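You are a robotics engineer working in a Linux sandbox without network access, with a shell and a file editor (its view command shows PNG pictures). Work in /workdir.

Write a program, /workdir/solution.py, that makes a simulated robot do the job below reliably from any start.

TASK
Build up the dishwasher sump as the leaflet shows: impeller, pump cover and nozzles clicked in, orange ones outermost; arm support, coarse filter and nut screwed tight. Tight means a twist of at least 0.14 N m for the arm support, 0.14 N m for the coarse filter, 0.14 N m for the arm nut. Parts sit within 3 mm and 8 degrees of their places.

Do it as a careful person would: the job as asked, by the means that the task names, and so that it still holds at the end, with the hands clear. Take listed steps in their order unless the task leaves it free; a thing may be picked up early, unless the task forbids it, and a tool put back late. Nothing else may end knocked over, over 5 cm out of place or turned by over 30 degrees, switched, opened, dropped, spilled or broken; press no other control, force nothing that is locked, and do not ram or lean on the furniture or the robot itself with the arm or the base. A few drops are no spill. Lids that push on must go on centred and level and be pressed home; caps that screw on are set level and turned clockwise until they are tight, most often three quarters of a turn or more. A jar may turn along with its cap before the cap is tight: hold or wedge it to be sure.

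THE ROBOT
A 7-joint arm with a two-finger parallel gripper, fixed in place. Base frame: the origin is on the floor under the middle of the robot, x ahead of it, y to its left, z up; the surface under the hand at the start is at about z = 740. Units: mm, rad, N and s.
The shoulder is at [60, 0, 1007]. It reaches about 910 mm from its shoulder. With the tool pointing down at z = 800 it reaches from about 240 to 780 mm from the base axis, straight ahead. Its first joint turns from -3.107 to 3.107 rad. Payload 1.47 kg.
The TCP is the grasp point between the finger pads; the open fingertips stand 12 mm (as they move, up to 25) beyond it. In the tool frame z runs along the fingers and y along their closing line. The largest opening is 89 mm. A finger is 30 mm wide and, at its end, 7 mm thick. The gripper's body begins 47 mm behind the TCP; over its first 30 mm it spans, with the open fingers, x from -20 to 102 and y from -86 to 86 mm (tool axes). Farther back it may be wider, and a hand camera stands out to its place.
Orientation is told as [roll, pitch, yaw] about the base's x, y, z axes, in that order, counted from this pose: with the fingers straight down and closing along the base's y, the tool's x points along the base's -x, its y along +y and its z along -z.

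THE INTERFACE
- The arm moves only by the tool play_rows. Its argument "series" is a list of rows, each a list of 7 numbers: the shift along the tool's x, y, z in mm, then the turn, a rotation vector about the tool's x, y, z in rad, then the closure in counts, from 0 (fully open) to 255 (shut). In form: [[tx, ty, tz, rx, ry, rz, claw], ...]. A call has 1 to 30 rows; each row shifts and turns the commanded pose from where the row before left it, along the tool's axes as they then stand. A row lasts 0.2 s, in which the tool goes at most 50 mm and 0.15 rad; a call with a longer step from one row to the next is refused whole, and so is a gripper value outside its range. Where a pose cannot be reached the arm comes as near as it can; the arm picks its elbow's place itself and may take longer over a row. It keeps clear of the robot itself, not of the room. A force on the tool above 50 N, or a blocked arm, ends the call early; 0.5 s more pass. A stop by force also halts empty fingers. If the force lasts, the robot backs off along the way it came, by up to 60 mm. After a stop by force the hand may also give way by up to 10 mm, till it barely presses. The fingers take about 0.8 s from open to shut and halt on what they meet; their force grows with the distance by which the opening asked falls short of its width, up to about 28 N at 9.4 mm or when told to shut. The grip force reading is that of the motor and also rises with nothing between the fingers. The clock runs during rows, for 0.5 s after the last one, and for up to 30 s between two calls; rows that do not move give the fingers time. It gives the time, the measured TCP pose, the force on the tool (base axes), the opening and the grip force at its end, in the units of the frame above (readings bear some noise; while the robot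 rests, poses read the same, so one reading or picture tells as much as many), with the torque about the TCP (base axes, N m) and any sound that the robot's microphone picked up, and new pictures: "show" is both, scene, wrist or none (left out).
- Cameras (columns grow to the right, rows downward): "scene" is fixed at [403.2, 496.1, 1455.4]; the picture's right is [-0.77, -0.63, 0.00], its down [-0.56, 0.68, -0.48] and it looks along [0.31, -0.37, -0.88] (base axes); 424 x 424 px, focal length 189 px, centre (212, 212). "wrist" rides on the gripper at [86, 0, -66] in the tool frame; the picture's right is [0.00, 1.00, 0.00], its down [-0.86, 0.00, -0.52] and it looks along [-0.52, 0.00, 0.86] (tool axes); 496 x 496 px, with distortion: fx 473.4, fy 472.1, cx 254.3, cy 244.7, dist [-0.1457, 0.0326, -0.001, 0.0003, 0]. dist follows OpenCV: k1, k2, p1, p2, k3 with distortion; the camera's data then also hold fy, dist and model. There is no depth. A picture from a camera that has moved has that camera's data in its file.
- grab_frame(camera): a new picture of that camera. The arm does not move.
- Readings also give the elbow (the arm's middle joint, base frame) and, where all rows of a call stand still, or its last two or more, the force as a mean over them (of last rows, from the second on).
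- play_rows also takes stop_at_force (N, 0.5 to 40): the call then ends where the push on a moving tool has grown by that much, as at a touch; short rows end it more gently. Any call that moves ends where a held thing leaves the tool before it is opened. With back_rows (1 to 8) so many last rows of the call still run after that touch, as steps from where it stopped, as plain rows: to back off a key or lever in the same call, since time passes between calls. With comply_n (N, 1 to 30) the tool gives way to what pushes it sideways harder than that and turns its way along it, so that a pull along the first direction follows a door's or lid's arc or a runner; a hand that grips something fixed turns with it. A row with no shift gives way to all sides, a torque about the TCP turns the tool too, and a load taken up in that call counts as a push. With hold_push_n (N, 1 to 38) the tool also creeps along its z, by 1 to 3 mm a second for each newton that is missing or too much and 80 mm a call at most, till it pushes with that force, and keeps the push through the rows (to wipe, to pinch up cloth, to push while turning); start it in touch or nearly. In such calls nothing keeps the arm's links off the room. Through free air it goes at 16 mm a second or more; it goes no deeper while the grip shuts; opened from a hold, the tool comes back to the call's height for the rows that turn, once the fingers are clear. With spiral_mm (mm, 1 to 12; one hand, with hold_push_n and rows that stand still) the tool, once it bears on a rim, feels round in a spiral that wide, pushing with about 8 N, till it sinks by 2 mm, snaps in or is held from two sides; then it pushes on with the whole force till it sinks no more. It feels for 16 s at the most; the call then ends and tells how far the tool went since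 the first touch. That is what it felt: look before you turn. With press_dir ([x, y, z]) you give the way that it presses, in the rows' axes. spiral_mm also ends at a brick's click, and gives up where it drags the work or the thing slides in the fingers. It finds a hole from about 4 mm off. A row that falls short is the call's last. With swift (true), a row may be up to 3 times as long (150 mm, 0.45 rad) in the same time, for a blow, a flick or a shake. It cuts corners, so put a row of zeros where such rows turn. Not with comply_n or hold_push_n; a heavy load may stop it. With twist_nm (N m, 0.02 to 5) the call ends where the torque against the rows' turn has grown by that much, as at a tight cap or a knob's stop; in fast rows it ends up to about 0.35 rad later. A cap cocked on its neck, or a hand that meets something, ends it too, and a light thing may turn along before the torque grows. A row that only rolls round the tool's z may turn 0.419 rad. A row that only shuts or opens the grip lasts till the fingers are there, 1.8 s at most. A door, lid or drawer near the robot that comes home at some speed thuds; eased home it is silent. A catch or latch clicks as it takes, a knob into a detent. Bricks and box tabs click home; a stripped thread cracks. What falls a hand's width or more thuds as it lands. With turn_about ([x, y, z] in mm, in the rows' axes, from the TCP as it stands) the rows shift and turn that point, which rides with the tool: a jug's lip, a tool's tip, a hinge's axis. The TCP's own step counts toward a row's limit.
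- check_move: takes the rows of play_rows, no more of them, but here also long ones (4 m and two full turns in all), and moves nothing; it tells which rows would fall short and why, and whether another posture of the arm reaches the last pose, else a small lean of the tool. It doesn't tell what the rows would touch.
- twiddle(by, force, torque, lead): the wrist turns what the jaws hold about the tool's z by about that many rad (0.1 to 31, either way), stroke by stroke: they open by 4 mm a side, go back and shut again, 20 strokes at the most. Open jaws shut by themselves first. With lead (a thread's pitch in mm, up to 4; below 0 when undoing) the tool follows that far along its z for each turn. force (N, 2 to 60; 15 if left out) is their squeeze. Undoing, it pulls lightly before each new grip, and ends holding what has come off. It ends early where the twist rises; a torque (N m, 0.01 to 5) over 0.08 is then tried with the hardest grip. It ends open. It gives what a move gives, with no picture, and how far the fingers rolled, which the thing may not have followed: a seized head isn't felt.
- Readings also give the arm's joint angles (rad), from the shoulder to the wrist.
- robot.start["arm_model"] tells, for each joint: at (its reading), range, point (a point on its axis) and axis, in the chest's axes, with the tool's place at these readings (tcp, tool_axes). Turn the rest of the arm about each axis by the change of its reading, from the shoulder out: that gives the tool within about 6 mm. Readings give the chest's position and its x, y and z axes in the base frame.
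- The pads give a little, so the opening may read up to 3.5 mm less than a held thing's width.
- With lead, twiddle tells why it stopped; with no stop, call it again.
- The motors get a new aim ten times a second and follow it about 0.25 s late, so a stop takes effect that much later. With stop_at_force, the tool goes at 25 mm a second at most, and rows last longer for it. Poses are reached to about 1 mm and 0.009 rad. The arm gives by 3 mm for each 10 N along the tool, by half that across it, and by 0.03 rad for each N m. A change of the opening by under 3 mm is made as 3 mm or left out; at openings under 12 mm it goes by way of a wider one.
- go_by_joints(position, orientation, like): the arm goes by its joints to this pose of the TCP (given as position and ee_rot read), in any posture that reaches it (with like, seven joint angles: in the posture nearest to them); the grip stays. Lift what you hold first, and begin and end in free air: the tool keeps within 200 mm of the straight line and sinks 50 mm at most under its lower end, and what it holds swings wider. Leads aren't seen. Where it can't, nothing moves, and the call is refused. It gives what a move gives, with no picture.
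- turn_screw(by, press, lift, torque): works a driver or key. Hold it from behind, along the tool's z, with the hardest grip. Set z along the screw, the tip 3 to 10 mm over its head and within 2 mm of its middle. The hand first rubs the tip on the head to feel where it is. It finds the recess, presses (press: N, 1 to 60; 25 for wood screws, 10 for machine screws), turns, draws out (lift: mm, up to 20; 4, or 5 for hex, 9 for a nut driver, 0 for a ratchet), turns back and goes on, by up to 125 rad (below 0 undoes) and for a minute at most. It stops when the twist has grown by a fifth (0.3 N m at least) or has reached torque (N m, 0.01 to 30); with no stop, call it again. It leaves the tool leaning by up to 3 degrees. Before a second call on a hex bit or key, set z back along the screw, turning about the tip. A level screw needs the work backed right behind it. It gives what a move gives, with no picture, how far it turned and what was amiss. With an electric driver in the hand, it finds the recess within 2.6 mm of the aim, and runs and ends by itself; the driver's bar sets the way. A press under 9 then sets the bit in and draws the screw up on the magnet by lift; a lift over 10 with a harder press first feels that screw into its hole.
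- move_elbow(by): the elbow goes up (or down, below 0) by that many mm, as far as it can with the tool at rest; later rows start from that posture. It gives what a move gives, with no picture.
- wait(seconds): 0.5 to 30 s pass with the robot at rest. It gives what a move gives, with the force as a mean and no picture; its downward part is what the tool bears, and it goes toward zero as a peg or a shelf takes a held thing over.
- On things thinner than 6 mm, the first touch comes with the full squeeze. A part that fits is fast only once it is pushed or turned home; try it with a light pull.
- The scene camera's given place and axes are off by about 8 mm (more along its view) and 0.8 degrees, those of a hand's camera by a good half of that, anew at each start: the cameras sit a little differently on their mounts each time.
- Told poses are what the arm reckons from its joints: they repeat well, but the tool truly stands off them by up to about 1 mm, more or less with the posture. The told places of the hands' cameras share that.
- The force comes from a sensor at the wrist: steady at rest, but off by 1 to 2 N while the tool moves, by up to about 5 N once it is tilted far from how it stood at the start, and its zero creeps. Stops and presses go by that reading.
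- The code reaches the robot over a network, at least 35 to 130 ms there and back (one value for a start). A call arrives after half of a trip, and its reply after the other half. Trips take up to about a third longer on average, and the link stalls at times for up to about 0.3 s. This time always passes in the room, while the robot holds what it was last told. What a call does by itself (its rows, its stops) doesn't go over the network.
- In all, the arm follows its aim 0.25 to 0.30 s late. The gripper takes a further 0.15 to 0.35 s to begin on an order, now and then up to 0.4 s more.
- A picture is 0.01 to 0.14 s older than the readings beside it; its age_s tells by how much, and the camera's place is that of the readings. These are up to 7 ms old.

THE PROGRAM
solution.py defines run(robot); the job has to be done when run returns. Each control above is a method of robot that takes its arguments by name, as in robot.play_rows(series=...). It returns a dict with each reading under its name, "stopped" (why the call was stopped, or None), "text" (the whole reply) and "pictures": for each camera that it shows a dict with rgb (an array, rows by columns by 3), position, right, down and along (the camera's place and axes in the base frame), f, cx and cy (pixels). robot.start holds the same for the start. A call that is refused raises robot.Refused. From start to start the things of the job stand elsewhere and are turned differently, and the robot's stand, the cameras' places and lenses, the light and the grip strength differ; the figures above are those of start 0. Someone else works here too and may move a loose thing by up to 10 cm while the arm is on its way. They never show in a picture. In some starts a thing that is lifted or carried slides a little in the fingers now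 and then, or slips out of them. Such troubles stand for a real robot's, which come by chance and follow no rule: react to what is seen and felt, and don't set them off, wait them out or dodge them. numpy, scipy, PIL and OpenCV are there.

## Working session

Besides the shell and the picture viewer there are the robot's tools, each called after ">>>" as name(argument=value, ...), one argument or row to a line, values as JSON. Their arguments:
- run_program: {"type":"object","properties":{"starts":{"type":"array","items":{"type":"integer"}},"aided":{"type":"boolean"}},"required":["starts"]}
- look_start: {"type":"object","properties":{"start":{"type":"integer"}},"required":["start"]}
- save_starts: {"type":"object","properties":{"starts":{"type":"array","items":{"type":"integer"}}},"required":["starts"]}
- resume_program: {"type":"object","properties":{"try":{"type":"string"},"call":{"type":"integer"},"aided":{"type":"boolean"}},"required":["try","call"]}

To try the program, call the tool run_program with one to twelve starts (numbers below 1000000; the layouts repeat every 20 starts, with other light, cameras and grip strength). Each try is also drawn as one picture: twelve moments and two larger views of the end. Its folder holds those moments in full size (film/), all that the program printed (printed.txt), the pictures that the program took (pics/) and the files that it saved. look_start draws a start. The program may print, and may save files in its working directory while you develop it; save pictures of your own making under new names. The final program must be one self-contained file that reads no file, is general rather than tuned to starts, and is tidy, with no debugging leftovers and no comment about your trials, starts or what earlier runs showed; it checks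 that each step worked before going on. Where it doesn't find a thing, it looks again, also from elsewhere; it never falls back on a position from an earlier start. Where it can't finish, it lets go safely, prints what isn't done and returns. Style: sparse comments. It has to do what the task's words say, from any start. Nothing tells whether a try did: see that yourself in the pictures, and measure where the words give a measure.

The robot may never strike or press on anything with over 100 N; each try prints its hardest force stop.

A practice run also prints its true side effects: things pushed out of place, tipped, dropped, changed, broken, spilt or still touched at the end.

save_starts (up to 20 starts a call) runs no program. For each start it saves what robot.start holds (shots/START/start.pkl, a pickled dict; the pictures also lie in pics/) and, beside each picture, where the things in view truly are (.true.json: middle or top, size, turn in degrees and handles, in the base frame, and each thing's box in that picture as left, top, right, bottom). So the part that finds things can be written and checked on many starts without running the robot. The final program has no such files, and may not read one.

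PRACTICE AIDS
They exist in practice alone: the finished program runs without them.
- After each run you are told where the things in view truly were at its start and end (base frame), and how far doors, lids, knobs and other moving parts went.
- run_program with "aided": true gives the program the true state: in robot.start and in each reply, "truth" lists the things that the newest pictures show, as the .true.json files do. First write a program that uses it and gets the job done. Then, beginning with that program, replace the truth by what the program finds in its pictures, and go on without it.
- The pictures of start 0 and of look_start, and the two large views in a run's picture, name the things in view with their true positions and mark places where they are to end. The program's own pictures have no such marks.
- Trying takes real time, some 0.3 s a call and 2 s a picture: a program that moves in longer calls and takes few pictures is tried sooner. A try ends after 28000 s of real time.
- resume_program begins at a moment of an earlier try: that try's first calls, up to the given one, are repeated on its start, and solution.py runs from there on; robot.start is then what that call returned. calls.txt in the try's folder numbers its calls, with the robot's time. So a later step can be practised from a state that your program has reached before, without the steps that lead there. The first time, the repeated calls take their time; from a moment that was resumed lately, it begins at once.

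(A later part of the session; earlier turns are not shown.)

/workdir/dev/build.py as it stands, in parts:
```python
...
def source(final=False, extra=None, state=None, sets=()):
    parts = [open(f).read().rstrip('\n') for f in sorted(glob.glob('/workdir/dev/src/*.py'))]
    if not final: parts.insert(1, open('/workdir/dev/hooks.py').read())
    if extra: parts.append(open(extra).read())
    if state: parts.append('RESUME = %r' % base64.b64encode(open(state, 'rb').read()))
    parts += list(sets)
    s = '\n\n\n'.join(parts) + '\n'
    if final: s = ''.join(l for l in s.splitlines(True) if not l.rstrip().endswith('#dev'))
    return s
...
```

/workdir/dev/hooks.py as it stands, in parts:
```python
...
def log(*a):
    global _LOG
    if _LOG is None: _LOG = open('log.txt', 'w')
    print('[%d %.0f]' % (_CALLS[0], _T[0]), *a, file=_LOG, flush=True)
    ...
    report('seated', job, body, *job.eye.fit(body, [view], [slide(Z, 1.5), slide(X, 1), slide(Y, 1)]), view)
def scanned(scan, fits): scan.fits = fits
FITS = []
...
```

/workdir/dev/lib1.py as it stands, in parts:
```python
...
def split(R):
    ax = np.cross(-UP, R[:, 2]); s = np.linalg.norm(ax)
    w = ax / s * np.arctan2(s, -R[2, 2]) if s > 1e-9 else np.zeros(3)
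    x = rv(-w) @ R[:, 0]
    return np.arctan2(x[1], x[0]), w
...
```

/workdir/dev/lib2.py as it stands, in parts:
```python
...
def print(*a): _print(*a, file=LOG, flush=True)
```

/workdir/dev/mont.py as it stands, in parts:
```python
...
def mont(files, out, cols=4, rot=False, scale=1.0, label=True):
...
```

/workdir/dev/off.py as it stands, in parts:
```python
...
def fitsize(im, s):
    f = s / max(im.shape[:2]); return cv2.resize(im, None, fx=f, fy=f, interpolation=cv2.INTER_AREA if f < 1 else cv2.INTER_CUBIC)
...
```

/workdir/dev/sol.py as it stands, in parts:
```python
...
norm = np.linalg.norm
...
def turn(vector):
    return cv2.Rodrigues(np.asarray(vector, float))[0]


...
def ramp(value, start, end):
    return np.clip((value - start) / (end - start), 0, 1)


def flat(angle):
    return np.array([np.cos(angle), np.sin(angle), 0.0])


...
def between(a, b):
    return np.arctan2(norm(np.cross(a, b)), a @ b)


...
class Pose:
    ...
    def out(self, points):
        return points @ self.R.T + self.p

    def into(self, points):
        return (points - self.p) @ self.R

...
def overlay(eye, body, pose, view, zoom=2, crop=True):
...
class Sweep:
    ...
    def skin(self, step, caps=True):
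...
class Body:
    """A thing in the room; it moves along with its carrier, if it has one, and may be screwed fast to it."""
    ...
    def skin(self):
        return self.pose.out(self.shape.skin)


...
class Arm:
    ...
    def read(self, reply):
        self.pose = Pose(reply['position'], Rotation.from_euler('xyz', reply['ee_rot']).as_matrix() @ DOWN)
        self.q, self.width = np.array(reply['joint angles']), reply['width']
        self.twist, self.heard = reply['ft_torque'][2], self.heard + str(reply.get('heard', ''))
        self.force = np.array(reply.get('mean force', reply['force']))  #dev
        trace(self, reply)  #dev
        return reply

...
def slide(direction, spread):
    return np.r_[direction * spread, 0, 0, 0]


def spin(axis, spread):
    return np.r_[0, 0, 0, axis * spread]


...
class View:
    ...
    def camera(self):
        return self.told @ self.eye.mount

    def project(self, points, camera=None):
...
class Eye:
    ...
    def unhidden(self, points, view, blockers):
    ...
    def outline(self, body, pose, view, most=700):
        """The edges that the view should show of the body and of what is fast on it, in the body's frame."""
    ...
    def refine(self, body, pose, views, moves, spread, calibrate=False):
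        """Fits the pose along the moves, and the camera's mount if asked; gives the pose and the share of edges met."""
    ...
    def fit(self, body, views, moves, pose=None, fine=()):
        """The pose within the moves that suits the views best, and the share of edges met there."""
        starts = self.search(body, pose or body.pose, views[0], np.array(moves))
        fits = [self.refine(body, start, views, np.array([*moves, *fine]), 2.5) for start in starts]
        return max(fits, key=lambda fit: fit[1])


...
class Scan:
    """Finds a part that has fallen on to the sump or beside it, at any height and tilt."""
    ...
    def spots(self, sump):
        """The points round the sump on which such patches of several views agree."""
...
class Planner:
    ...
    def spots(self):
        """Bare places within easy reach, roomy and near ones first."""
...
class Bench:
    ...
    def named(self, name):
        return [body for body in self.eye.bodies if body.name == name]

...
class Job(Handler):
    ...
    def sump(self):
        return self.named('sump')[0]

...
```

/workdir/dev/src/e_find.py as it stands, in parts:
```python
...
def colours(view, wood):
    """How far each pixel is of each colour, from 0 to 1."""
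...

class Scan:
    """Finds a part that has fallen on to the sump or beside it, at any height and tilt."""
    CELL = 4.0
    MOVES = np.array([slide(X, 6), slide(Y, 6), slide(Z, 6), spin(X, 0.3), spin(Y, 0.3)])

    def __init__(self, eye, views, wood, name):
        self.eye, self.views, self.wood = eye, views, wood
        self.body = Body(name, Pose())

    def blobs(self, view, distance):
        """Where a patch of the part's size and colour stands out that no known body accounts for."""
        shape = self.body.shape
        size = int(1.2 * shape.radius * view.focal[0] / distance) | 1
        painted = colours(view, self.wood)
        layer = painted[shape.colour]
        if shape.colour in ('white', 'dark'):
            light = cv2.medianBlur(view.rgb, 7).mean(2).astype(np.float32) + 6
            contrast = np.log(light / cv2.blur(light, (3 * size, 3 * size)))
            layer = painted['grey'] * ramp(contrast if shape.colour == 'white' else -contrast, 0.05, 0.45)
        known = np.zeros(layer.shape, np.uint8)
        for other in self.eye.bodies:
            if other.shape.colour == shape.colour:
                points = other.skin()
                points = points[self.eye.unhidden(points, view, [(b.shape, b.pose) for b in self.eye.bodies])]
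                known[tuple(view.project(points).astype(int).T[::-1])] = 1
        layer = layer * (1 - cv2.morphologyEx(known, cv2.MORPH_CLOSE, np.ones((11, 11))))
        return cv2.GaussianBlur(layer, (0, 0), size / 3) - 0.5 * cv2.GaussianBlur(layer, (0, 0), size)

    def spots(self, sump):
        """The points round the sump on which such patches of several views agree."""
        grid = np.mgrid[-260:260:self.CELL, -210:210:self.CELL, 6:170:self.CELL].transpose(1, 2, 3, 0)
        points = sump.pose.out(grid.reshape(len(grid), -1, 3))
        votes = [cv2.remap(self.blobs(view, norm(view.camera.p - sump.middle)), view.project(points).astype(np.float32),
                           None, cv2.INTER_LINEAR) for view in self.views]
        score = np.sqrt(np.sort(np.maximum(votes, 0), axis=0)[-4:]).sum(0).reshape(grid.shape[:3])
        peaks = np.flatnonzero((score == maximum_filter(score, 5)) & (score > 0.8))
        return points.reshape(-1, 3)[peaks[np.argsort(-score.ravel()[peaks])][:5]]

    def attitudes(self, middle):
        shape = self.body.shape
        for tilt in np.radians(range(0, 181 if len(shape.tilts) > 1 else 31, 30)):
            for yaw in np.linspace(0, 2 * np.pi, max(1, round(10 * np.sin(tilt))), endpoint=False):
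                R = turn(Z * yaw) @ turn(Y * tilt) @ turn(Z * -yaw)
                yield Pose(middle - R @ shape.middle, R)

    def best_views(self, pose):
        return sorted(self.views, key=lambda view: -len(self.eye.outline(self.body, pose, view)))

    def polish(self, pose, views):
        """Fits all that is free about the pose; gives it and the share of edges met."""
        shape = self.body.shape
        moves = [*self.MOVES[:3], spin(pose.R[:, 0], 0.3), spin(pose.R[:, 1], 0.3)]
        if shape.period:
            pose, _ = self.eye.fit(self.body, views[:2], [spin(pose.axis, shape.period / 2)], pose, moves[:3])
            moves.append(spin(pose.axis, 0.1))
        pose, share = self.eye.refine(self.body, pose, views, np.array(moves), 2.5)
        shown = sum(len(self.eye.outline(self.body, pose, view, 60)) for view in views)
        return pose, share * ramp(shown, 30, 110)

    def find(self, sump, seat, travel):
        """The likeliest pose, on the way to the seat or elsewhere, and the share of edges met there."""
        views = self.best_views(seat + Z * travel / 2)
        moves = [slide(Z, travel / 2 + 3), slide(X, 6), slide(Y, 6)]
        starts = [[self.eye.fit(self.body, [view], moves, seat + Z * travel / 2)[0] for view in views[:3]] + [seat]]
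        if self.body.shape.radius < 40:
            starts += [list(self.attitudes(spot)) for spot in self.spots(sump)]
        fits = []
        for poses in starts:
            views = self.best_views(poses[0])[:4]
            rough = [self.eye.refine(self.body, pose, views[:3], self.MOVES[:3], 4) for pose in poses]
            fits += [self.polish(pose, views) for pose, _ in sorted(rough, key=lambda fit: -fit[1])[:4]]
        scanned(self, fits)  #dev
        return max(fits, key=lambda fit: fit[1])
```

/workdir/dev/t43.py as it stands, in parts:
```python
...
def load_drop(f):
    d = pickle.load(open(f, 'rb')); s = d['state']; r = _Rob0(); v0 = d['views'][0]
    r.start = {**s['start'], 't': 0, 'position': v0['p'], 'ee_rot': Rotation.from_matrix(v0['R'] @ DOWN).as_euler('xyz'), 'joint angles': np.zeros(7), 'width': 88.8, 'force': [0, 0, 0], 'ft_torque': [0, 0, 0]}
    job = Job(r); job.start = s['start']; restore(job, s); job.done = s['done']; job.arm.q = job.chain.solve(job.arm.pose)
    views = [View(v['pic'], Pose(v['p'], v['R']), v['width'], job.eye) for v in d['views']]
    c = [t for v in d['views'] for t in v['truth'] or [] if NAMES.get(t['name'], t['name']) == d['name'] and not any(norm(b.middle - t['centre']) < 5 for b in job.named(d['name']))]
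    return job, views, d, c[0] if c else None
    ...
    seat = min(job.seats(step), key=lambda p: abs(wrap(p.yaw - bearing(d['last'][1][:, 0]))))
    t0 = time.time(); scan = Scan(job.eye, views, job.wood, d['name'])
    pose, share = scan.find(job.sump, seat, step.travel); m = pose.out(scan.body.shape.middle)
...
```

```bash
cd /workdir/dev; export OMP_NUM_THREADS=1 OPENBLAS_NUM_THREADS=1; cat mont.py; cat > t47.py <<'EOF'
from t43 import *
rows = []
for f in [f for f in sorted(glob.glob('/workdir/runs/02[3-9]*/d[0-9]*.pkl')) if any(a in f for a in sys.argv[1:])]:
    job, views, d, t = load_drop(f)
    if not t: continue
    scan = Scan(job.eye, views, job.wood, d['name']); sp = scan.spots(job.sump); c = np.array(t['centre'])
    print(f[-22:], d['name'], 'tilt', t['tilt'], [(p - c).round().tolist() for p in sp])
    ims = []
    for v in views:
        u = v.project(c[None])[0]; im = np.pad((255 * (v.rgb[..., ::-1] / 255.) ** .7).astype(np.uint8), ((400, 400), (400, 400), (0, 0)))
        x, y = np.clip(np.round(u).astype(int) + 400, 40, 1200); ims.append(cv2.resize(im[y - 40:y + 40, x - 40:x + 40], (160, 160), interpolation=cv2.INTER_CUBIC))
    rows.append(np.hstack(ims + [np.zeros((160, 160, 3), np.uint8)] * (6 - len(ims))))
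cv2.imwrite('/workdir/tmp/v.png', np.vstack(rows))
EOF
python3 t47.py 100/d1 102/d1
```

```text
import sys, cv2, numpy as np, glob
def mont(files, out, cols=4, rot=False, scale=1.0, label=True):
    ims=[]
    for f in files:
        im=cv2.imread(f) if isinstance(f,str) else f
        if rot: im=cv2.rotate(im,cv2.ROTATE_180)
        if scale!=1: im=cv2.resize(im,None,fx=scale,fy=scale,interpolation=cv2.INTER_CUBIC if scale>1 else cv2.INTER_AREA)
        if label and isinstance(f,str): cv2.putText(im,f.split('/')[-1][:-4],(3,14),0,0.45,(0,255,255),1)
        ims.append(im)
    h=max(i.shape[0] for i in ims); w=max(i.shape[1] for i in ims)
    ims=[cv2.copyMakeBorder(i,0,h-i.shape[0],0,w-i.shape[1],0) for i in ims]
    cols=min(cols,len(ims))
    while len(ims)%cols: ims.append(ims[0]*0)
    cv2.imwrite(out,np.vstack([np.hstack(ims[i:i+cols]) for i in range(0,len(ims),cols)]))
if __name__=='__main__':
    mont(sys.argv[4:],sys.argv[1],int(sys.argv[2]),scale=float(sys.argv[3]))
s/023_start100/d10.pkl blue nozzle tilt 0 [[0.0, -2.0, -1.0], [10.0, 58.0, -93.0], [6.0, 38.0, -81.0], [-2.0, 46.0, -125.0], [-6.0, 50.0, -25.0]]
s/023_start100/d11.pkl blue nozzle tilt 90 [[1.0, 9.0, 12.0], [35.0, 234.0, -24.0], [37.0, 206.0, -20.0], [48.0, 219.0, 48.0], [37.0, 190.0, -32.0]]
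s/023_start100/d12.pkl orange nozzle tilt 90 [[13.0, 39.0, 152.0], [-113.0, -10.0, 0.0]]
s/023_start100/d15.pkl orange nozzle tilt 90 [[14.0, -5.0, 144.0], [-163.0, -177.0, 0.0]]
s/023_start100/d16.pkl thrust washer tilt 0 [[29.0, 22.0, -59.0], [2.0, 16.0, -11.0], [-6.0, 96.0, -7.0], [19.0, -11.0, -99.0], [24.0, 53.0, -51.0]]
s/023_start100/d17.pkl arm nut tilt 2 [[-1.0, 4.0, -8.0], [-1.0, -4.0, 4.0], [-11.0, 39.0, -68.0], [-22.0, 19.0, -104.0], [-18.0, 23.0, -132.0]]
s/023_start102/d10.pkl blue nozzle tilt 180 [[128.0, 257.0, 117.0], [93.0, 255.0, 25.0], [138.0, 244.0, 113.0], [28.0, 25.0, 45.0], [113.0, 255.0, 65.0]]
s/023_start102/d11.pkl blue nozzle tilt 90 [[0.0, -1.0, 0.0], [-12.0, 77.0, -4.0], [-3.0, 79.0, 32.0], [2.0, 16.0, 76.0], [21.0, 62.0, 56.0]]
s/023_start102/d12.pkl orange nozzle tilt 90 [[-0.0, 2.0, -3.0], [33.0, 24.0, 101.0], [69.0, 12.0, 137.0], [-57.0, 64.0, 1.0], [46.0, 35.0, 145.0]]
s/023_start102/d13.pkl blue nozzle tilt 90 [[1.0, -0.0, 1.0], [-69.0, 98.0, -27.0], [-66.0, 94.0, -15.0], [-60.0, 11.0, -63.0], [-98.0, 95.0, -87.0]]
s/023_start102/d14.pkl blue nozzle tilt 90 [[-0.0, 7.0, 4.0], [3.0, 123.0, 60.0], [-68.0, 133.0, 0.0], [-88.0, 215.0, -4.0], [-79.0, 217.0, 32.0]]
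s/023_start102/d16.pkl thrust washer tilt 0 [[27.0, 4.0, -66.0], [-35.0, 93.0, -50.0], [8.0, -11.0, -6.0], [11.0, 12.0, -114.0], [-18.0, 71.0, -50.0]]
s/023_start102/d17.pkl arm nut tilt 3 [[1.0, -3.0, 0.0], [55.0, -0.0, -56.0], [-29.0, 14.0, -76.0], [-27.0, 5.0, -104.0], [8.0, -75.0, -56.0]]
```

View /workdir/tmp/v.png

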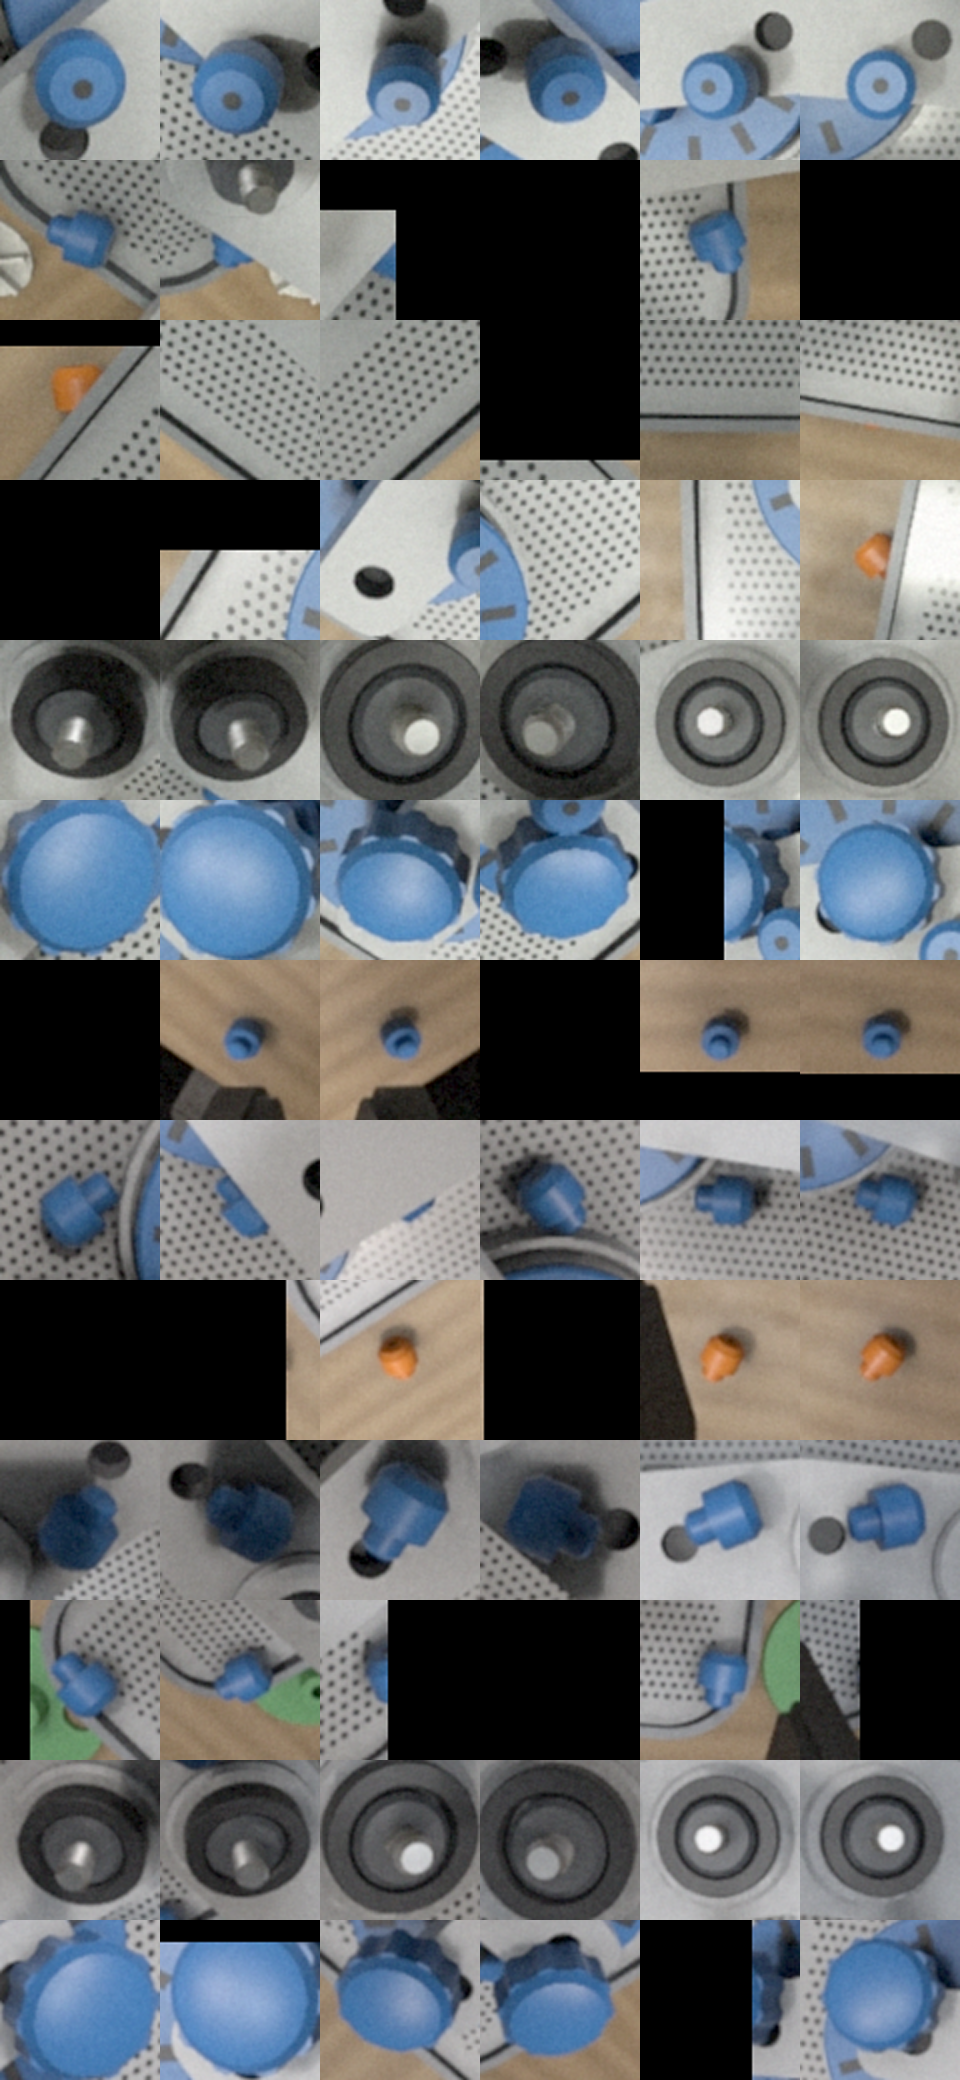

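```bash
cd /workdir/dev; python3 - <<'EOF'
p='src/e_find.py'; s=open(p).read()
a=s.index("class Scan:")
s=s[:a]+'''class Scan:
    """Finds a part that has fallen on to the sump or beside it, at any height and tilt."""
    SHIFTS = [slide(X, 7), slide(Y, 7), slide(Z, 6)]

    def __init__(self, eye, wood, name):
        self.eye, self.wood, self.body = eye, wood, Body(name, Pose())
        self.blockers = [(body.shape, body.pose) for body in eye.bodies]

    def blobs(self, view, distance):
        """Where a patch of the part's size and colour stands out that no known body accounts for."""
        shape = self.body.shape
        size = int(1.2 * shape.radius * view.focal[0] / distance) | 1
        painted = colours(view, self.wood)
        layer = painted[shape.colour]
        if shape.colour in ('white', 'dark'):
            light = cv2.medianBlur(view.rgb, 7).mean(2).astype(np.float32) + 6
            contrast = np.log(light / cv2.blur(light, (3 * size, 3 * size)))
            layer = painted['grey'] * ramp(contrast if shape.colour == 'white' else -contrast, 0.05, 0.45)
        known = np.zeros(layer.shape, np.uint8)
        for other in self.eye.bodies:
            if other.shape.colour == shape.colour:
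                points = other.skin()
                known[tuple(view.project(points[self.eye.unhidden(points, view, self.blockers)]).astype(int).T[::-1])] = 1
        layer = layer * (1 - cv2.morphologyEx(known, cv2.MORPH_CLOSE, np.ones((11, 11))))
        return cv2.GaussianBlur(layer, (0, 0), size / 3) - 0.5 * cv2.GaussianBlur(layer, (0, 0), size)

    def spots(self, sump, views):
        """The likeliest places for the part's middle, over the sump's surfaces and the table round it."""
        shape = self.body.shape
        table = sump.pose.out(np.mgrid[-280:280:4, -220:220:4, 0:1].reshape(3, -1).T)
        points = np.vstack([table] + [body.skin() for body in self.eye.bodies if body is sump or body.carrier])
        points += Z * min(shape.height / 2, shape.high[0])
        votes, voters = np.zeros((2, len(points)))
        for view in views:
            shown = self.eye.unhidden(points, view, self.blockers)
            column, row = view.project(points[shown]).astype(int).T
            votes[shown] += self.blobs(view, norm(view.camera.p - sump.middle))[row, column]
            voters += shown
        score, spots = votes / (voters + 0.7), []
        while score.max() > 0.08 and len(spots) < 4:
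            spots.append(points[score.argmax()])
            score[norm(points - spots[-1], axis=1) < 1.5 * shape.radius] = 0
        return spots

    def attitudes(self, middle, tilts):
        """Poses about a middle, tilted every way."""
        for tilt in tilts:
            for yaw in np.linspace(0, 2 * np.pi, 1 + round(5 + 5 * np.sin(tilt)) * bool(tilt % np.pi), endpoint=False):
                R = turn(flat(yaw) * tilt)
                yield Pose(middle - R @ self.body.shape.middle, R)

    def polish(self, pose, views):
        """Fits all that is free about the pose; gives it and the share of edges met."""
        shape, moves = self.body.shape, [*self.SHIFTS, spin(pose.R[:, 0], 0.3), spin(pose.R[:, 1], 0.3)]
        if shape.period:
            pose, _ = self.eye.fit(self.body, views[:2], [spin(pose.axis, shape.period / 2)], pose, self.SHIFTS)
            moves.append(spin(pose.axis, 0.1))
        for spread in 4, 2:
            pose, share = self.eye.refine(self.body, pose, views, np.array(moves), spread)
        shown = sum(len(self.eye.outline(self.body, pose, view, 60)) for view in views)
        return pose, share * ramp(shown, 30, 110)

    def best(self, poses, views, moves):
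        """The best fit that starts from any of the poses."""
        views = sorted(views, key=lambda view: -len(self.eye.outline(self.body, poses[0], view)))[:4]
        rough = [self.eye.fit(self.body, views[:3], moves, pose, self.SHIFTS[2:]) for pose in poses]
        fits = [self.polish(pose, views) for pose, _ in sorted(rough, key=lambda fit: -fit[1])[:5]]
        scanned(self, fits)  #dev
        return max(fits, key=lambda fit: fit[1])

    def over_seat(self, seat, travel, views):
        middle = seat.out(self.body.shape.middle) + Z * travel / 2
        poses = [Pose(pose.out(self.body.shape.middle) - pose.R @ self.body.shape.middle, pose.R @ seat.R)
                 for pose in self.attitudes(middle, (0, min(14 / self.body.shape.radius ** 1.1, 0.35)))]
        return self.best([*poses, seat], views, [slide(X, 9), slide(Y, 9), slide(Z, travel / 2 + 8)])

    def at_spot(self, spot, views):
        tilts = np.radians(range(0, 181 if len(self.body.shape.tilts) > 1 else 31, 30))
        return self.best(list(self.attitudes(spot, tilts)), views, self.SHIFTS[:2])
'''
open(p,'w').write(s)
p='t43.py'; s=open(p).read()
a=s.index("    t0 = time.time(); scan")
s=s[:a]+'''    t0 = time.time(); scan = Scan(job.eye, job.wood, d['name']); scan.fits = []
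    fits = [scan.over_seat(seat, step.travel, views)]; spots = scan.spots(job.sump, views) if scan.body.shape.radius < 40 else []
    for spot in spots:
        if max(f[1] for f in fits) < 0.55: fits.append(scan.at_spot(spot, views))
    pose, share = max(fits, key=lambda f: f[1]); m = pose.out(scan.body.shape.middle)
    ok = t and norm(m - t['centre']) < 3.5 and abs(np.degrees(between(pose.axis, Z)) - t['tilt']) < 15
    others = [s for p, s in scan.fits if not t or norm(p.out(scan.body.shape.middle) - t['centre']) > 8]
    print(f.split('/')[-2][9:], d['name'][:12].ljust(12), 'OK ' if ok else '-- ', '%.2f' % share, 'false %.2f' % max(others, default=0), 'tilt %3.0f/%3s' % (np.degrees(between(pose.axis, Z)), t and t['tilt']), 'err', (m - t['centre']).round(1) if t else '', 'at', job.sump.pose.into(np.array(t['centre'])).round() if t else '', 'spots', t and [int(norm(s - t['centre'])) for s in spots], '%.0fs' % (time.time() - t0), f[-7:-4], flush=True)
'''
open(p,'w').write(s)
p='hooks.py'; s=open(p).read()
s=s.replace("def scanned(scan, fits): scan.fits = fits","def scanned(scan, fits): scan.fits = getattr(scan, 'fits', []) + fits")
open(p,'w').write(s)
EOF
export OMP_NUM_THREADS=1 OPENBLAS_NUM_THREADS=1
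(timeout 570 python3 t43.py 0 > /tmp/a0.txt 2>&1 &); timeout 570 python3 t43.py 1 > /tmp/a1.txt 2>&1; sleep 5; cat /tmp/a0.txt /tmp/a1.txt | sort -k2,3 | cut -c1-170
```

```text
100 arm nut      OK  0.64 false 0.44 tilt   2/  2 err [-0.7  0.8 -2.1] at [-60.   7. 138.] spots [3, 24, 27, 112] 8s d17
102 arm nut      OK  0.62 false 0.45 tilt   1/  3 err [ 1.5  1.  -1. ] at [-83.   7. 134.] spots [8, 80, 33, 74] 9s d17
103 arm nut      OK  0.58 false 0.49 tilt 179/180 err [0.4 0.  0.9] at [110.  -7. 141.] spots [1, 146, 201, 25] 8s d17
106 arm support  OK  0.73 false 0.00 tilt   0/  0 err [0.3 0.2 0. ] at [ 65.  -0. 105.] spots [] 2s d04
110 arm support  OK  0.66 false 0.00 tilt   0/  0 err [-0.9  0.1 -0.4] at [ 65.   1. 105.] spots [] 3s d04
111 arm support  OK  0.49 false 0.34 tilt   8/  9 err [ 1.2 -1.3  0.9] at [ 58.  -3. 112.] spots [] 3s d04
113 bearing ring OK  0.69 false 0.00 tilt   1/  0 err [-1.  -0.2 -1.7] at [ 65.   1. 112.] spots [71, 197, 150, 191] 3s d08
115 bearing ring --  0.58 false 0.58 tilt  17/168 err [-101.1  -20.3  -67.6] at [ -8. -84.  77.] spots [180, 152, 122, 129] 7s d08
118 bearing ring OK  0.62 false 0.00 tilt   2/  0 err [-0.1 -0.5  0.2] at [ 65.   1. 110.] spots [215, 300, 195, 225] 3s d08
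119 bearing ring OK  0.78 false 0.00 tilt   1/  0 err [-0.3 -0.4 -0.9] at [ 65.  -0. 111.] spots [178, 161, 124, 205] 3s d08
100 blue nozzle  --  0.43 false 0.35 tilt  32/ 90 err [1.2 2.1 0.8] at [129. -43.  78.] spots [1, 224, 205, 213] 20s d11
100 blue nozzle  OK  0.81 false 0.19 tilt   0/  0 err [-0.9 -0.1 -1.7] at [-42. -10. 143.] spots [2, 19, 142, 65] 7s d10
102 blue nozzle  --  0.53 false 0.53 tilt  53/180 err [ 97.9 216.6  75.9] at [  29. -248.    9.] spots [295, 268, 306, 244] 18s d10
102 blue nozzle  --  0.55 false 0.55 tilt  28/ 90 err [-63.4  12.4 -67.1] at [ 27.   5. 141.] spots [4, 126, 183, 87] 17s d13
102 blue nozzle  --  0.55 false 0.55 tilt  91/ 90 err [ -6.  122.3  62.4] at [126. -66.  78.] spots [3, 231, 139, 100] 17s d14
102 blue nozzle  --  0.61 false 0.61 tilt 172/ 90 err [-1.3 59.1 46.6] at [-29. -38.  78.] spots [4, 79, 90, 82] 20s d11
103 blue nozzle  --  0.33 false 0.33 tilt  25/None err  at  spots None 18s d10
103 blue nozzle  --  0.47 false 0.24 tilt  39/ 90 err [-1.7  0.9 -4.8] at [ 80. 200.   9.] spots [3, 253, 209, 269] 15s d14
103 blue nozzle  --  0.49 false 0.24 tilt  44/ 90 err [-1.2 -1.6 -4.8] at [-191.  124.    9.] spots [0, 169, 189, 180] 14s d11
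103 blue nozzle  OK  0.62 false 0.21 tilt  59/ 58 err [ 0.5  0.5 -0.3] at [-47. 149.   9.] spots [1, 163, 116, 170] 5s d13
106 check valve  OK  0.66 false 0.36 tilt  54/ 55 err [-0.4 -0.2 -0.4] at [-7. 51. 48.] spots [2, 38, 44, 43] 7s d01
110 check valve  OK  0.66 false 0.26 tilt  24/ 27 err [-0.8  0.1 -0. ] at [-1. 50. 48.] spots [39, 8, 42, 14] 2s d01
111 check valve  OK  0.64 false 0.50 tilt  56/ 55 err [ 0.   0.5 -1.1] at [ 4. 45. 48.] spots [2, 38, 42, 46] 7s d01
112 check valve  OK  0.65 false 0.43 tilt  44/ 44 err [1.1 0.4 0.5] at [ 6. 53. 48.] spots [38, 4, 43, 18] 11s d01
113 coarse filte OK  0.72 false 0.00 tilt   0/  0 err [-1.  -0.4 -2. ] at [-70.   1.  64.] spots [] 3s d07
115 coarse filte OK  0.63 false 0.00 tilt   0/  0 err [0.2 0.2 0.4] at [-69.  -0.  62.] spots [] 3s d07
118 coarse filte OK  0.65 false 0.00 tilt   1/  0 err [ 0.  -0.2 -0.3] at [-70.   0.  62.] spots [] 3s d07
119 coarse filte OK  0.69 false 0.00 tilt   0/  0 err [ 0.2 -0.5 -0.7] at [-70.  -0.  63.] spots [] 3s d07
106 diverter dis OK  0.84 false 0.00 tilt   0/  0 err [-0.5  0.2  0.3] at [64.  1. 44.] spots [6, 44, 50, 49] 3s d00
110 diverter dis OK  0.76 false 0.00 tilt   1/  0 err [-0.9 -0.2  0. ] at [64.  1. 44.] spots [6, 44, 51, 48] 3s d00
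111 diverter dis OK  0.80 false 0.30 tilt  21/ 21 err [ 0.2 -0.1  0.3] at [97. -8. 63.] spots [6, 55, 48] 6s d00
112 diverter dis OK  0.84 false 0.00 tilt   0/  0 err [ 0.5  0.1 -0.1] at [66.  2. 58.] spots [7, 52, 60, 71] 3s d00
113 fine filter  OK  0.72 false 0.52 tilt   0/  0 err [-0.4 -0.9 -2. ] at [-70.  -0.  48.] spots [] 2s d06
115 fine filter  OK  0.67 false 0.00 tilt   1/  0 err [ 0.4  1.2 -0.4] at [-68.  -1.  46.] spots [] 2s d06
118 fine filter  --  0.40 false 0.40 tilt   8/ 90 err [-128.2   87.5    2.1] at [-154. -126.   39.] spots [] 2s d06
119 fine filter  --  0.39 false 0.39 tilt   8/167 err [137.5  10.3   0.6] at [ -58. -138.   50.] spots [] 2s d06
106 impeller     --  0.54 false 0.54 tilt  29/ 10 err [-110.3   18.9  -48.5] at [-13. -54.  54.] spots [78, 221, 123, 127] 8s d02
110 impeller     OK  0.66 false 0.35 tilt   0/  0 err [-0.8  0.4 -0.6] at [ 38. -49.  51.] spots [8, 134, 129, 135] 5s d02
111 impeller     OK  0.75 false 0.00 tilt   0/  0 err [0.3 0.7 0.4] at [  1. -50.  46.] spots [149, 88, 3, 141] 3s d02
112 impeller     OK  0.72 false 0.00 tilt   0/  0 err [ 0.4  0.3 -0. ] at [  1. -50.  46.] spots [97, 134, 6, 285] 3s d02
100 orange nozzl --  0.27 false 0.27 tilt  20/ 90 err [-2.6  6.4  6.3] at [ 19. -97.  10.] spots [7] 6s d12
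100 orange nozzl --  0.27 false 0.27 tilt  27/ 90 err [ 42.2 -75.  116.1] at [-146.  -40.   10.] spots [2, 59, 170, 171] 14s d15
102 orange nozzl --  0.58 false 0.25 tilt   7/ 90 err [ 1.7  1.4 -2.1] at [-130. -155.    9.] spots [3, 13, 85, 85] 5s d12
102 orange nozzl --  0.61 false 0.61 tilt 155/None err  at  spots None 5s d15
103 orange nozzl --  0.43 false 0.22 tilt  50/ 74 err [ 0.2  0.2 -0.8] at [-76.   0. 139.] spots [6, 349, 92, 13] 15s d15
103 orange nozzl OK  0.73 false 0.21 tilt 178/180 err [ 0.2  0.7 -0.2] at [-121.  -56.   78.] spots [3, 398, 415, 443] 6s d12
111 pump cover   OK  0.79 false 0.00 tilt   1/  0 err [ 0.2  0.5 -0.5] at [  1. -50.  50.] spots [88, 3, 79, 50] 3s d03
112 pump cover   OK  0.84 false 0.00 tilt   1/  0 err [0.7 0.9 0.2] at [  1. -50.  50.] spots [3, 50, 170, 120] 3s d03
113 spray arm    --  0.14 false 0.14 tilt   4/  1 err [56.2 19.8 53.7] at [ 84. -56.  83.] spots [] 4s d09
115 spray arm    --  0.14 false 0.14 tilt   0/180 err [124.5  -0.6 126.2] at [  88. -114.    9.] spots [] 4s d09
119 spray arm    --  0.13 false 0.13 tilt   4/164 err [72.8 -9.4 26. ] at [ 49. -74.  88.] spots [] 3s d09
100 thrust washe OK  0.70 false 0.00 tilt   6/  0 err [-0.4 -0.2 -0.7] at [ 64.  -0. 141.] spots [103, 76, 86, 96] 4s d16
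102 thrust washe OK  0.76 false 0.00 tilt   3/  0 err [1.1 0.7 0.2] at [ 66.  -1. 140.] spots [107, 82, 14, 71] 3s d16
103 thrust washe OK  0.72 false 0.00 tilt   2/  0 err [-0.1  0.4  0.3] at [ 65.   0. 140.] spots [113, 95, 74, 15] 4s d16
```

```bash
cd /workdir/dev; export OMP_NUM_THREADS=1 OPENBLAS_NUM_THREADS=1; cat > t48.py <<'EOF'
from t43 import *
rows = []
for f in [f for f in sorted(glob.glob('/workdir/runs/02[3-9]*/d[0-9]*.pkl')) if any(a in f for a in sys.argv[1:])]:
    job, views, d, t = load_drop(f)
    if not t: continue
    for b in job.named('spray arm'):
        if b.carrier and b.pose.p[2] > 850 and job.done > 9: b.pose = job.eye.fit(b, views[:2], [spin(Z, 0.8), spin(b.pose.R[:, 1], 0.05)])[0]
    scan = Scan(job.eye, job.wood, d['name']); c = np.array(t['centre']); b = scan.body
    poses = [Pose(c - R @ b.shape.middle, R) for R in (turn(flat(y) * np.radians(t['tilt'])) for y in np.arange(0, 6.28, .2))]
    vs = sorted(views, key=lambda view: -len(job.eye.outline(b, poses[0], view)))[:4]
    t0 = time.time(); fits = [scan.polish(p, vs) for p in poses]; dt = (time.time() - t0) / len(poses)
    pose, share = max(fits, key=lambda f: f[1])
    print(f[-22:], d['name'], t['tilt'], 'best %.2f tilt %.0f' % (share, np.degrees(between(pose.axis, Z))), 'conv', sum(between(p.axis, pose.axis) < .15 for p, s in fits), 'of', len(fits), 'others %.2f' % max(s for p, s in fits if between(p.axis, pose.axis) > .4), '%.2fs' % dt, [len(job.eye.outline(b, pose, v)) for v in vs])
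    rows += [fitsize(overlay(job.eye, b, pose, v, 5), 200) for v in vs]
mont(rows, '/workdir/tmp/v.png', 8)
EOF
python3 t48.py 100/d11 102/d11 102/d12 102/d13 102/d14 103/d11 103/d14 103/d15
```

```text
s/023_start100/d11.pkl blue nozzle 90 best 0.50 tilt 90 conv 4 of 32 others 0.32 0.11s [205, 206, 74, 18]
s/023_start102/d11.pkl blue nozzle 90 best 0.40 tilt 89 conv 3 of 32 others 0.34 0.12s [206, 219, 219, 202]
s/023_start102/d12.pkl orange nozzle 90 best 0.54 tilt 93 conv 4 of 32 others 0.40 0.08s [199, 206, 202, 0]
s/023_start102/d13.pkl blue nozzle 90 best 0.52 tilt 90 conv 3 of 32 others 0.27 0.12s [220, 217, 219, 203]
s/023_start102/d14.pkl blue nozzle 90 best 0.38 tilt 90 conv 3 of 32 others 0.29 0.12s [219, 208, 203, 50]
s/023_start103/d11.pkl blue nozzle 90 best 0.43 tilt 92 conv 5 of 32 others 0.42 0.07s [250, 205, 0, 0]
s/023_start103/d14.pkl blue nozzle 90 best 0.47 tilt 83 conv 1 of 32 others 0.39 0.06s [203, 197, 0, 0]
s/023_start103/d15.pkl orange nozzle 74 best 0.65 tilt 74 conv 3 of 32 others 0.31 0.11s [194, 190, 200, 203]
```

View /workdir/tmp/v.png

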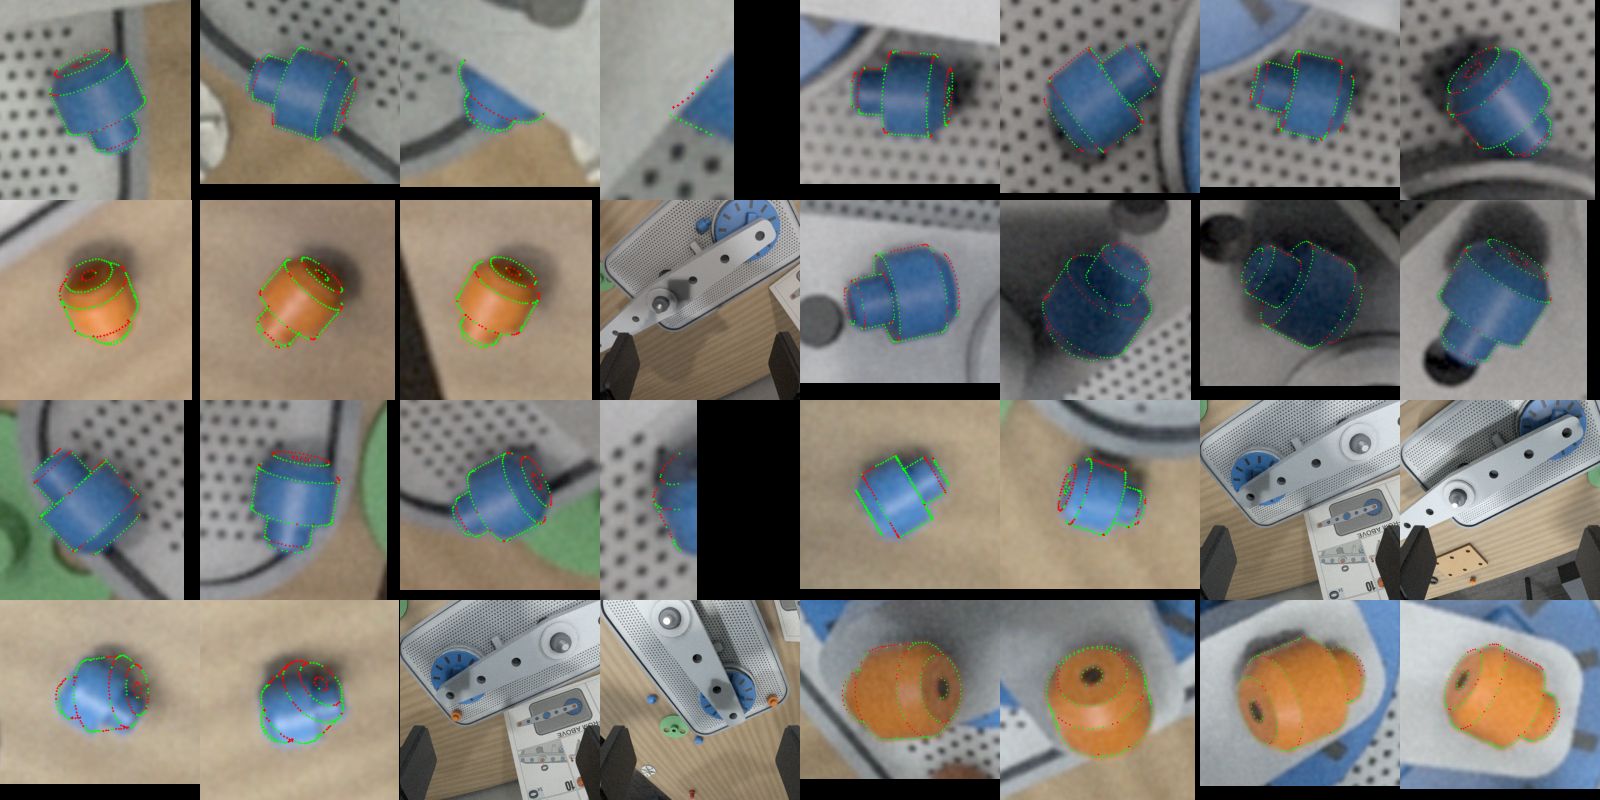

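```bash
cd /workdir/dev; python3 - <<'EOF'
p='src/e_find.py'; s=open(p).read()
a=s.index("    def attitudes(self, middle, tilts):")
s=s[:a]+'''    def attitudes(self, middle, tilts, R=np.eye(3)):
        """Poses about a middle, tilted every way."""
        turns = [turn(flat(yaw) * tilt) @ R for tilt in tilts
                 for yaw in np.linspace(0, 2 * np.pi, 1 + round(5 + 10 * np.sin(tilt)) * bool(tilt % np.pi), endpoint=False)]
        return [Pose(middle - R @ self.body.shape.middle, R) for R in turns]

    def polish(self, pose, views):
        """Fits all that is free about the pose; gives it and its merit."""
        shape, moves = self.body.shape, [*self.SHIFTS, spin(pose.R[:, 0], 0.3), spin(pose.R[:, 1], 0.3)]
        if shape.period:
            pose, _ = self.eye.fit(self.body, views[:2], [spin(pose.axis, shape.period / 2)], pose, self.SHIFTS)
            moves.append(spin(pose.axis, 0.1))
        for spread in 4, 2:
            pose, share = self.eye.refine(self.body, pose, views, np.array(moves), spread)
        shown = sum(len(self.eye.outline(self.body, pose, view, 60)) for view in views)
        known = any(other.shape.colour == shape.colour and norm(other.middle - pose.out(shape.middle))
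                    < min(shape.radius, other.shape.radius) for other in self.eye.bodies)
        return pose, share * ramp(shown, 30, 110) * (not known)

    def best(self, poses, views, moves):
        """The best fit that starts from any of the poses."""
        views = sorted(views, key=lambda view: -len(self.eye.outline(self.body, poses[0], view)))[:4]
        rough = [self.eye.fit(self.body, views[:3], moves, pose, [self.SHIFTS[2], *(spin(way, 0.2) for way in pose.R.T[:2])])
                 for pose in poses]
        fits = [self.polish(pose, views) for pose, _ in sorted(rough, key=lambda fit: -fit[1])[:8]]
        scanned(self, fits)  #dev
        return max(fits, key=lambda fit: fit[1])

    def over_seat(self, seat, travel, views):
        poses = self.attitudes(seat.out(self.body.shape.middle) + Z * travel / 2, (0, 9 / self.body.shape.radius), seat.R)
        return self.best([*poses, seat], views, [slide(X, 9), slide(Y, 9), slide(Z, travel / 2 + 8)])

    def at_spot(self, spot, views):
        tilts = np.linspace(0, np.pi, 9)[:None if len(self.body.shape.tilts) > 1 else 2]
        return self.best(self.attitudes(spot, tilts), views, self.SHIFTS[:2])
'''
open(p,'w').write(s)
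EOF
export OMP_NUM_THREADS=1 OPENBLAS_NUM_THREADS=1
(timeout 570 python3 t43.py 0 > /tmp/a0.txt 2>&1 &); timeout 570 python3 t43.py 1 > /tmp/a1.txt 2>&1; sleep 5; cat /tmp/a0.txt /tmp/a1.txt | sort -k2,3 | cut -c1-170 | grep -v "OK  0.[678].* false 0.[0-3]"
```

```text
100 arm nut      OK  0.64 false 0.41 tilt   2/  2 err [-0.7  0.9 -2.1] at [-60.   7. 138.] spots [3, 24, 27, 112] 22s d17
102 arm nut      OK  0.62 false 0.48 tilt   1/  3 err [ 1.5  1.  -1. ] at [-83.   7. 134.] spots [8, 80, 33, 74] 23s d17
103 arm nut      OK  0.58 false 0.51 tilt 179/180 err [0.4 0.1 0.9] at [110.  -7. 141.] spots [1, 146, 201, 25] 17s d17
111 arm support  OK  0.53 false 0.34 tilt   9/  9 err [ 1.  -0.5  0.7] at [ 58.  -3. 112.] spots [] 7s d04
115 bearing ring --  0.51 false 0.51 tilt  17/168 err [-101.2  -21.   -68.2] at [ -8. -84.  77.] spots [180, 152, 122, 129] 14s d08
100 blue nozzle  OK  0.49 false 0.28 tilt  90/ 90 err [-0.9  0.4 -0.7] at [129. -43.  78.] spots [1, 224, 205, 213] 58s d11
102 blue nozzle  --  0.43 false 0.24 tilt  36/ 90 err [ 6.   1.5 -4.2] at [126. -66.  78.] spots [3, 231, 139, 100] 49s d14
102 blue nozzle  --  0.47 false 0.47 tilt 100/ 90 err [ 6.3 60.4 45.2] at [-29. -38.  78.] spots [4, 79, 90, 82] 59s d11
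102 blue nozzle  --  0.48 false 0.48 tilt  46/180 err [ 98.8 215.4  76.5] at [  29. -248.    9.] spots [295, 268, 306, 244] 54s d10
102 blue nozzle  OK  0.51 false 0.21 tilt  91/ 90 err [ 1.2  0.3 -0.3] at [ 27.   5. 141.] spots [4, 126, 183, 87] 49s d13
103 blue nozzle  --  0.37 false 0.37 tilt 116/None err  at  spots None 52s d10
103 blue nozzle  --  0.50 false 0.33 tilt  46/ 90 err [-1.  -1.5 -3.9] at [-191.  124.    9.] spots [0, 169, 189, 180] 38s d11
103 blue nozzle  OK  0.48 false 0.24 tilt  82/ 90 err [2.1 2.  1. ] at [ 80. 200.   9.] spots [3, 253, 209, 269] 41s d14
111 check valve  OK  0.64 false 0.41 tilt  56/ 55 err [ 0.   0.5 -1.1] at [ 4. 45. 48.] spots [2, 38, 42, 46] 3s d01
112 check valve  OK  0.67 false 0.42 tilt  45/ 44 err [1.1 0.3 0.3] at [ 6. 53. 48.] spots [38, 4, 43, 18] 5s d01
106 diverter dis OK  0.84 false 0.50 tilt   0/  0 err [-0.5  0.2  0.3] at [64.  1. 44.] spots [6, 44, 50, 49] 6s d00
113 fine filter  OK  0.72 false 0.48 tilt   0/  0 err [-0.4 -0.9 -2. ] at [-70.  -0.  48.] spots [] 3s d06
115 fine filter  OK  0.67 false 0.41 tilt   1/  0 err [ 0.4  1.2 -0.5] at [-68.  -1.  46.] spots [] 3s d06
118 fine filter  --  0.40 false 0.40 tilt   7/ 90 err [-128.1   87.1    1.8] at [-154. -126.   39.] spots [] 3s d06
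119 fine filter  --  0.40 false 0.40 tilt  10/167 err [130.7   6.8 -14.8] at [ -58. -138.   50.] spots [] 4s d06
106 impeller     --  0.55 false 0.55 tilt   5/ 10 err [-111.6  -30.3  -47.2] at [-13. -54.  54.] spots [78, 221, 123, 127] 17s d02
100 orange nozzl --  0.30 false 0.30 tilt  20/ 90 err [-2.6  6.2  6.4] at [ 19. -97.  10.] spots [7] 15s d12
100 orange nozzl --  0.35 false 0.35 tilt 128/ 90 err [ 5.8 -4.7 58. ] at [-146.  -40.   10.] spots [2, 59, 170, 171] 41s d15
102 orange nozzl --  0.45 false 0.45 tilt  35/None err  at  spots None 29s d15
102 orange nozzl --  0.59 false 0.25 tilt  10/ 90 err [ 1.7  1.4 -2.1] at [-130. -155.    9.] spots [3, 13, 85, 85] 13s d12
103 orange nozzl --  0.41 false 0.33 tilt  25/ 74 err [ 0.7  1.9 -3.2] at [-76.   0. 139.] spots [6, 349, 92, 13] 40s d15
113 spray arm    --  0.00 false 0.00 tilt   5/  1 err [57.3 18.1 50.3] at [ 84. -56.  83.] spots [] 8s d09
115 spray arm    --  0.00 false 0.00 tilt   2/180 err [122.2   2.3 132.8] at [  88. -114.    9.] spots [] 7s d09
119 spray arm    --  0.00 false 0.00 tilt   1/164 err [ 83.1 -24.8  80.6] at [ 49. -74.  88.] spots [] 5s d09
```

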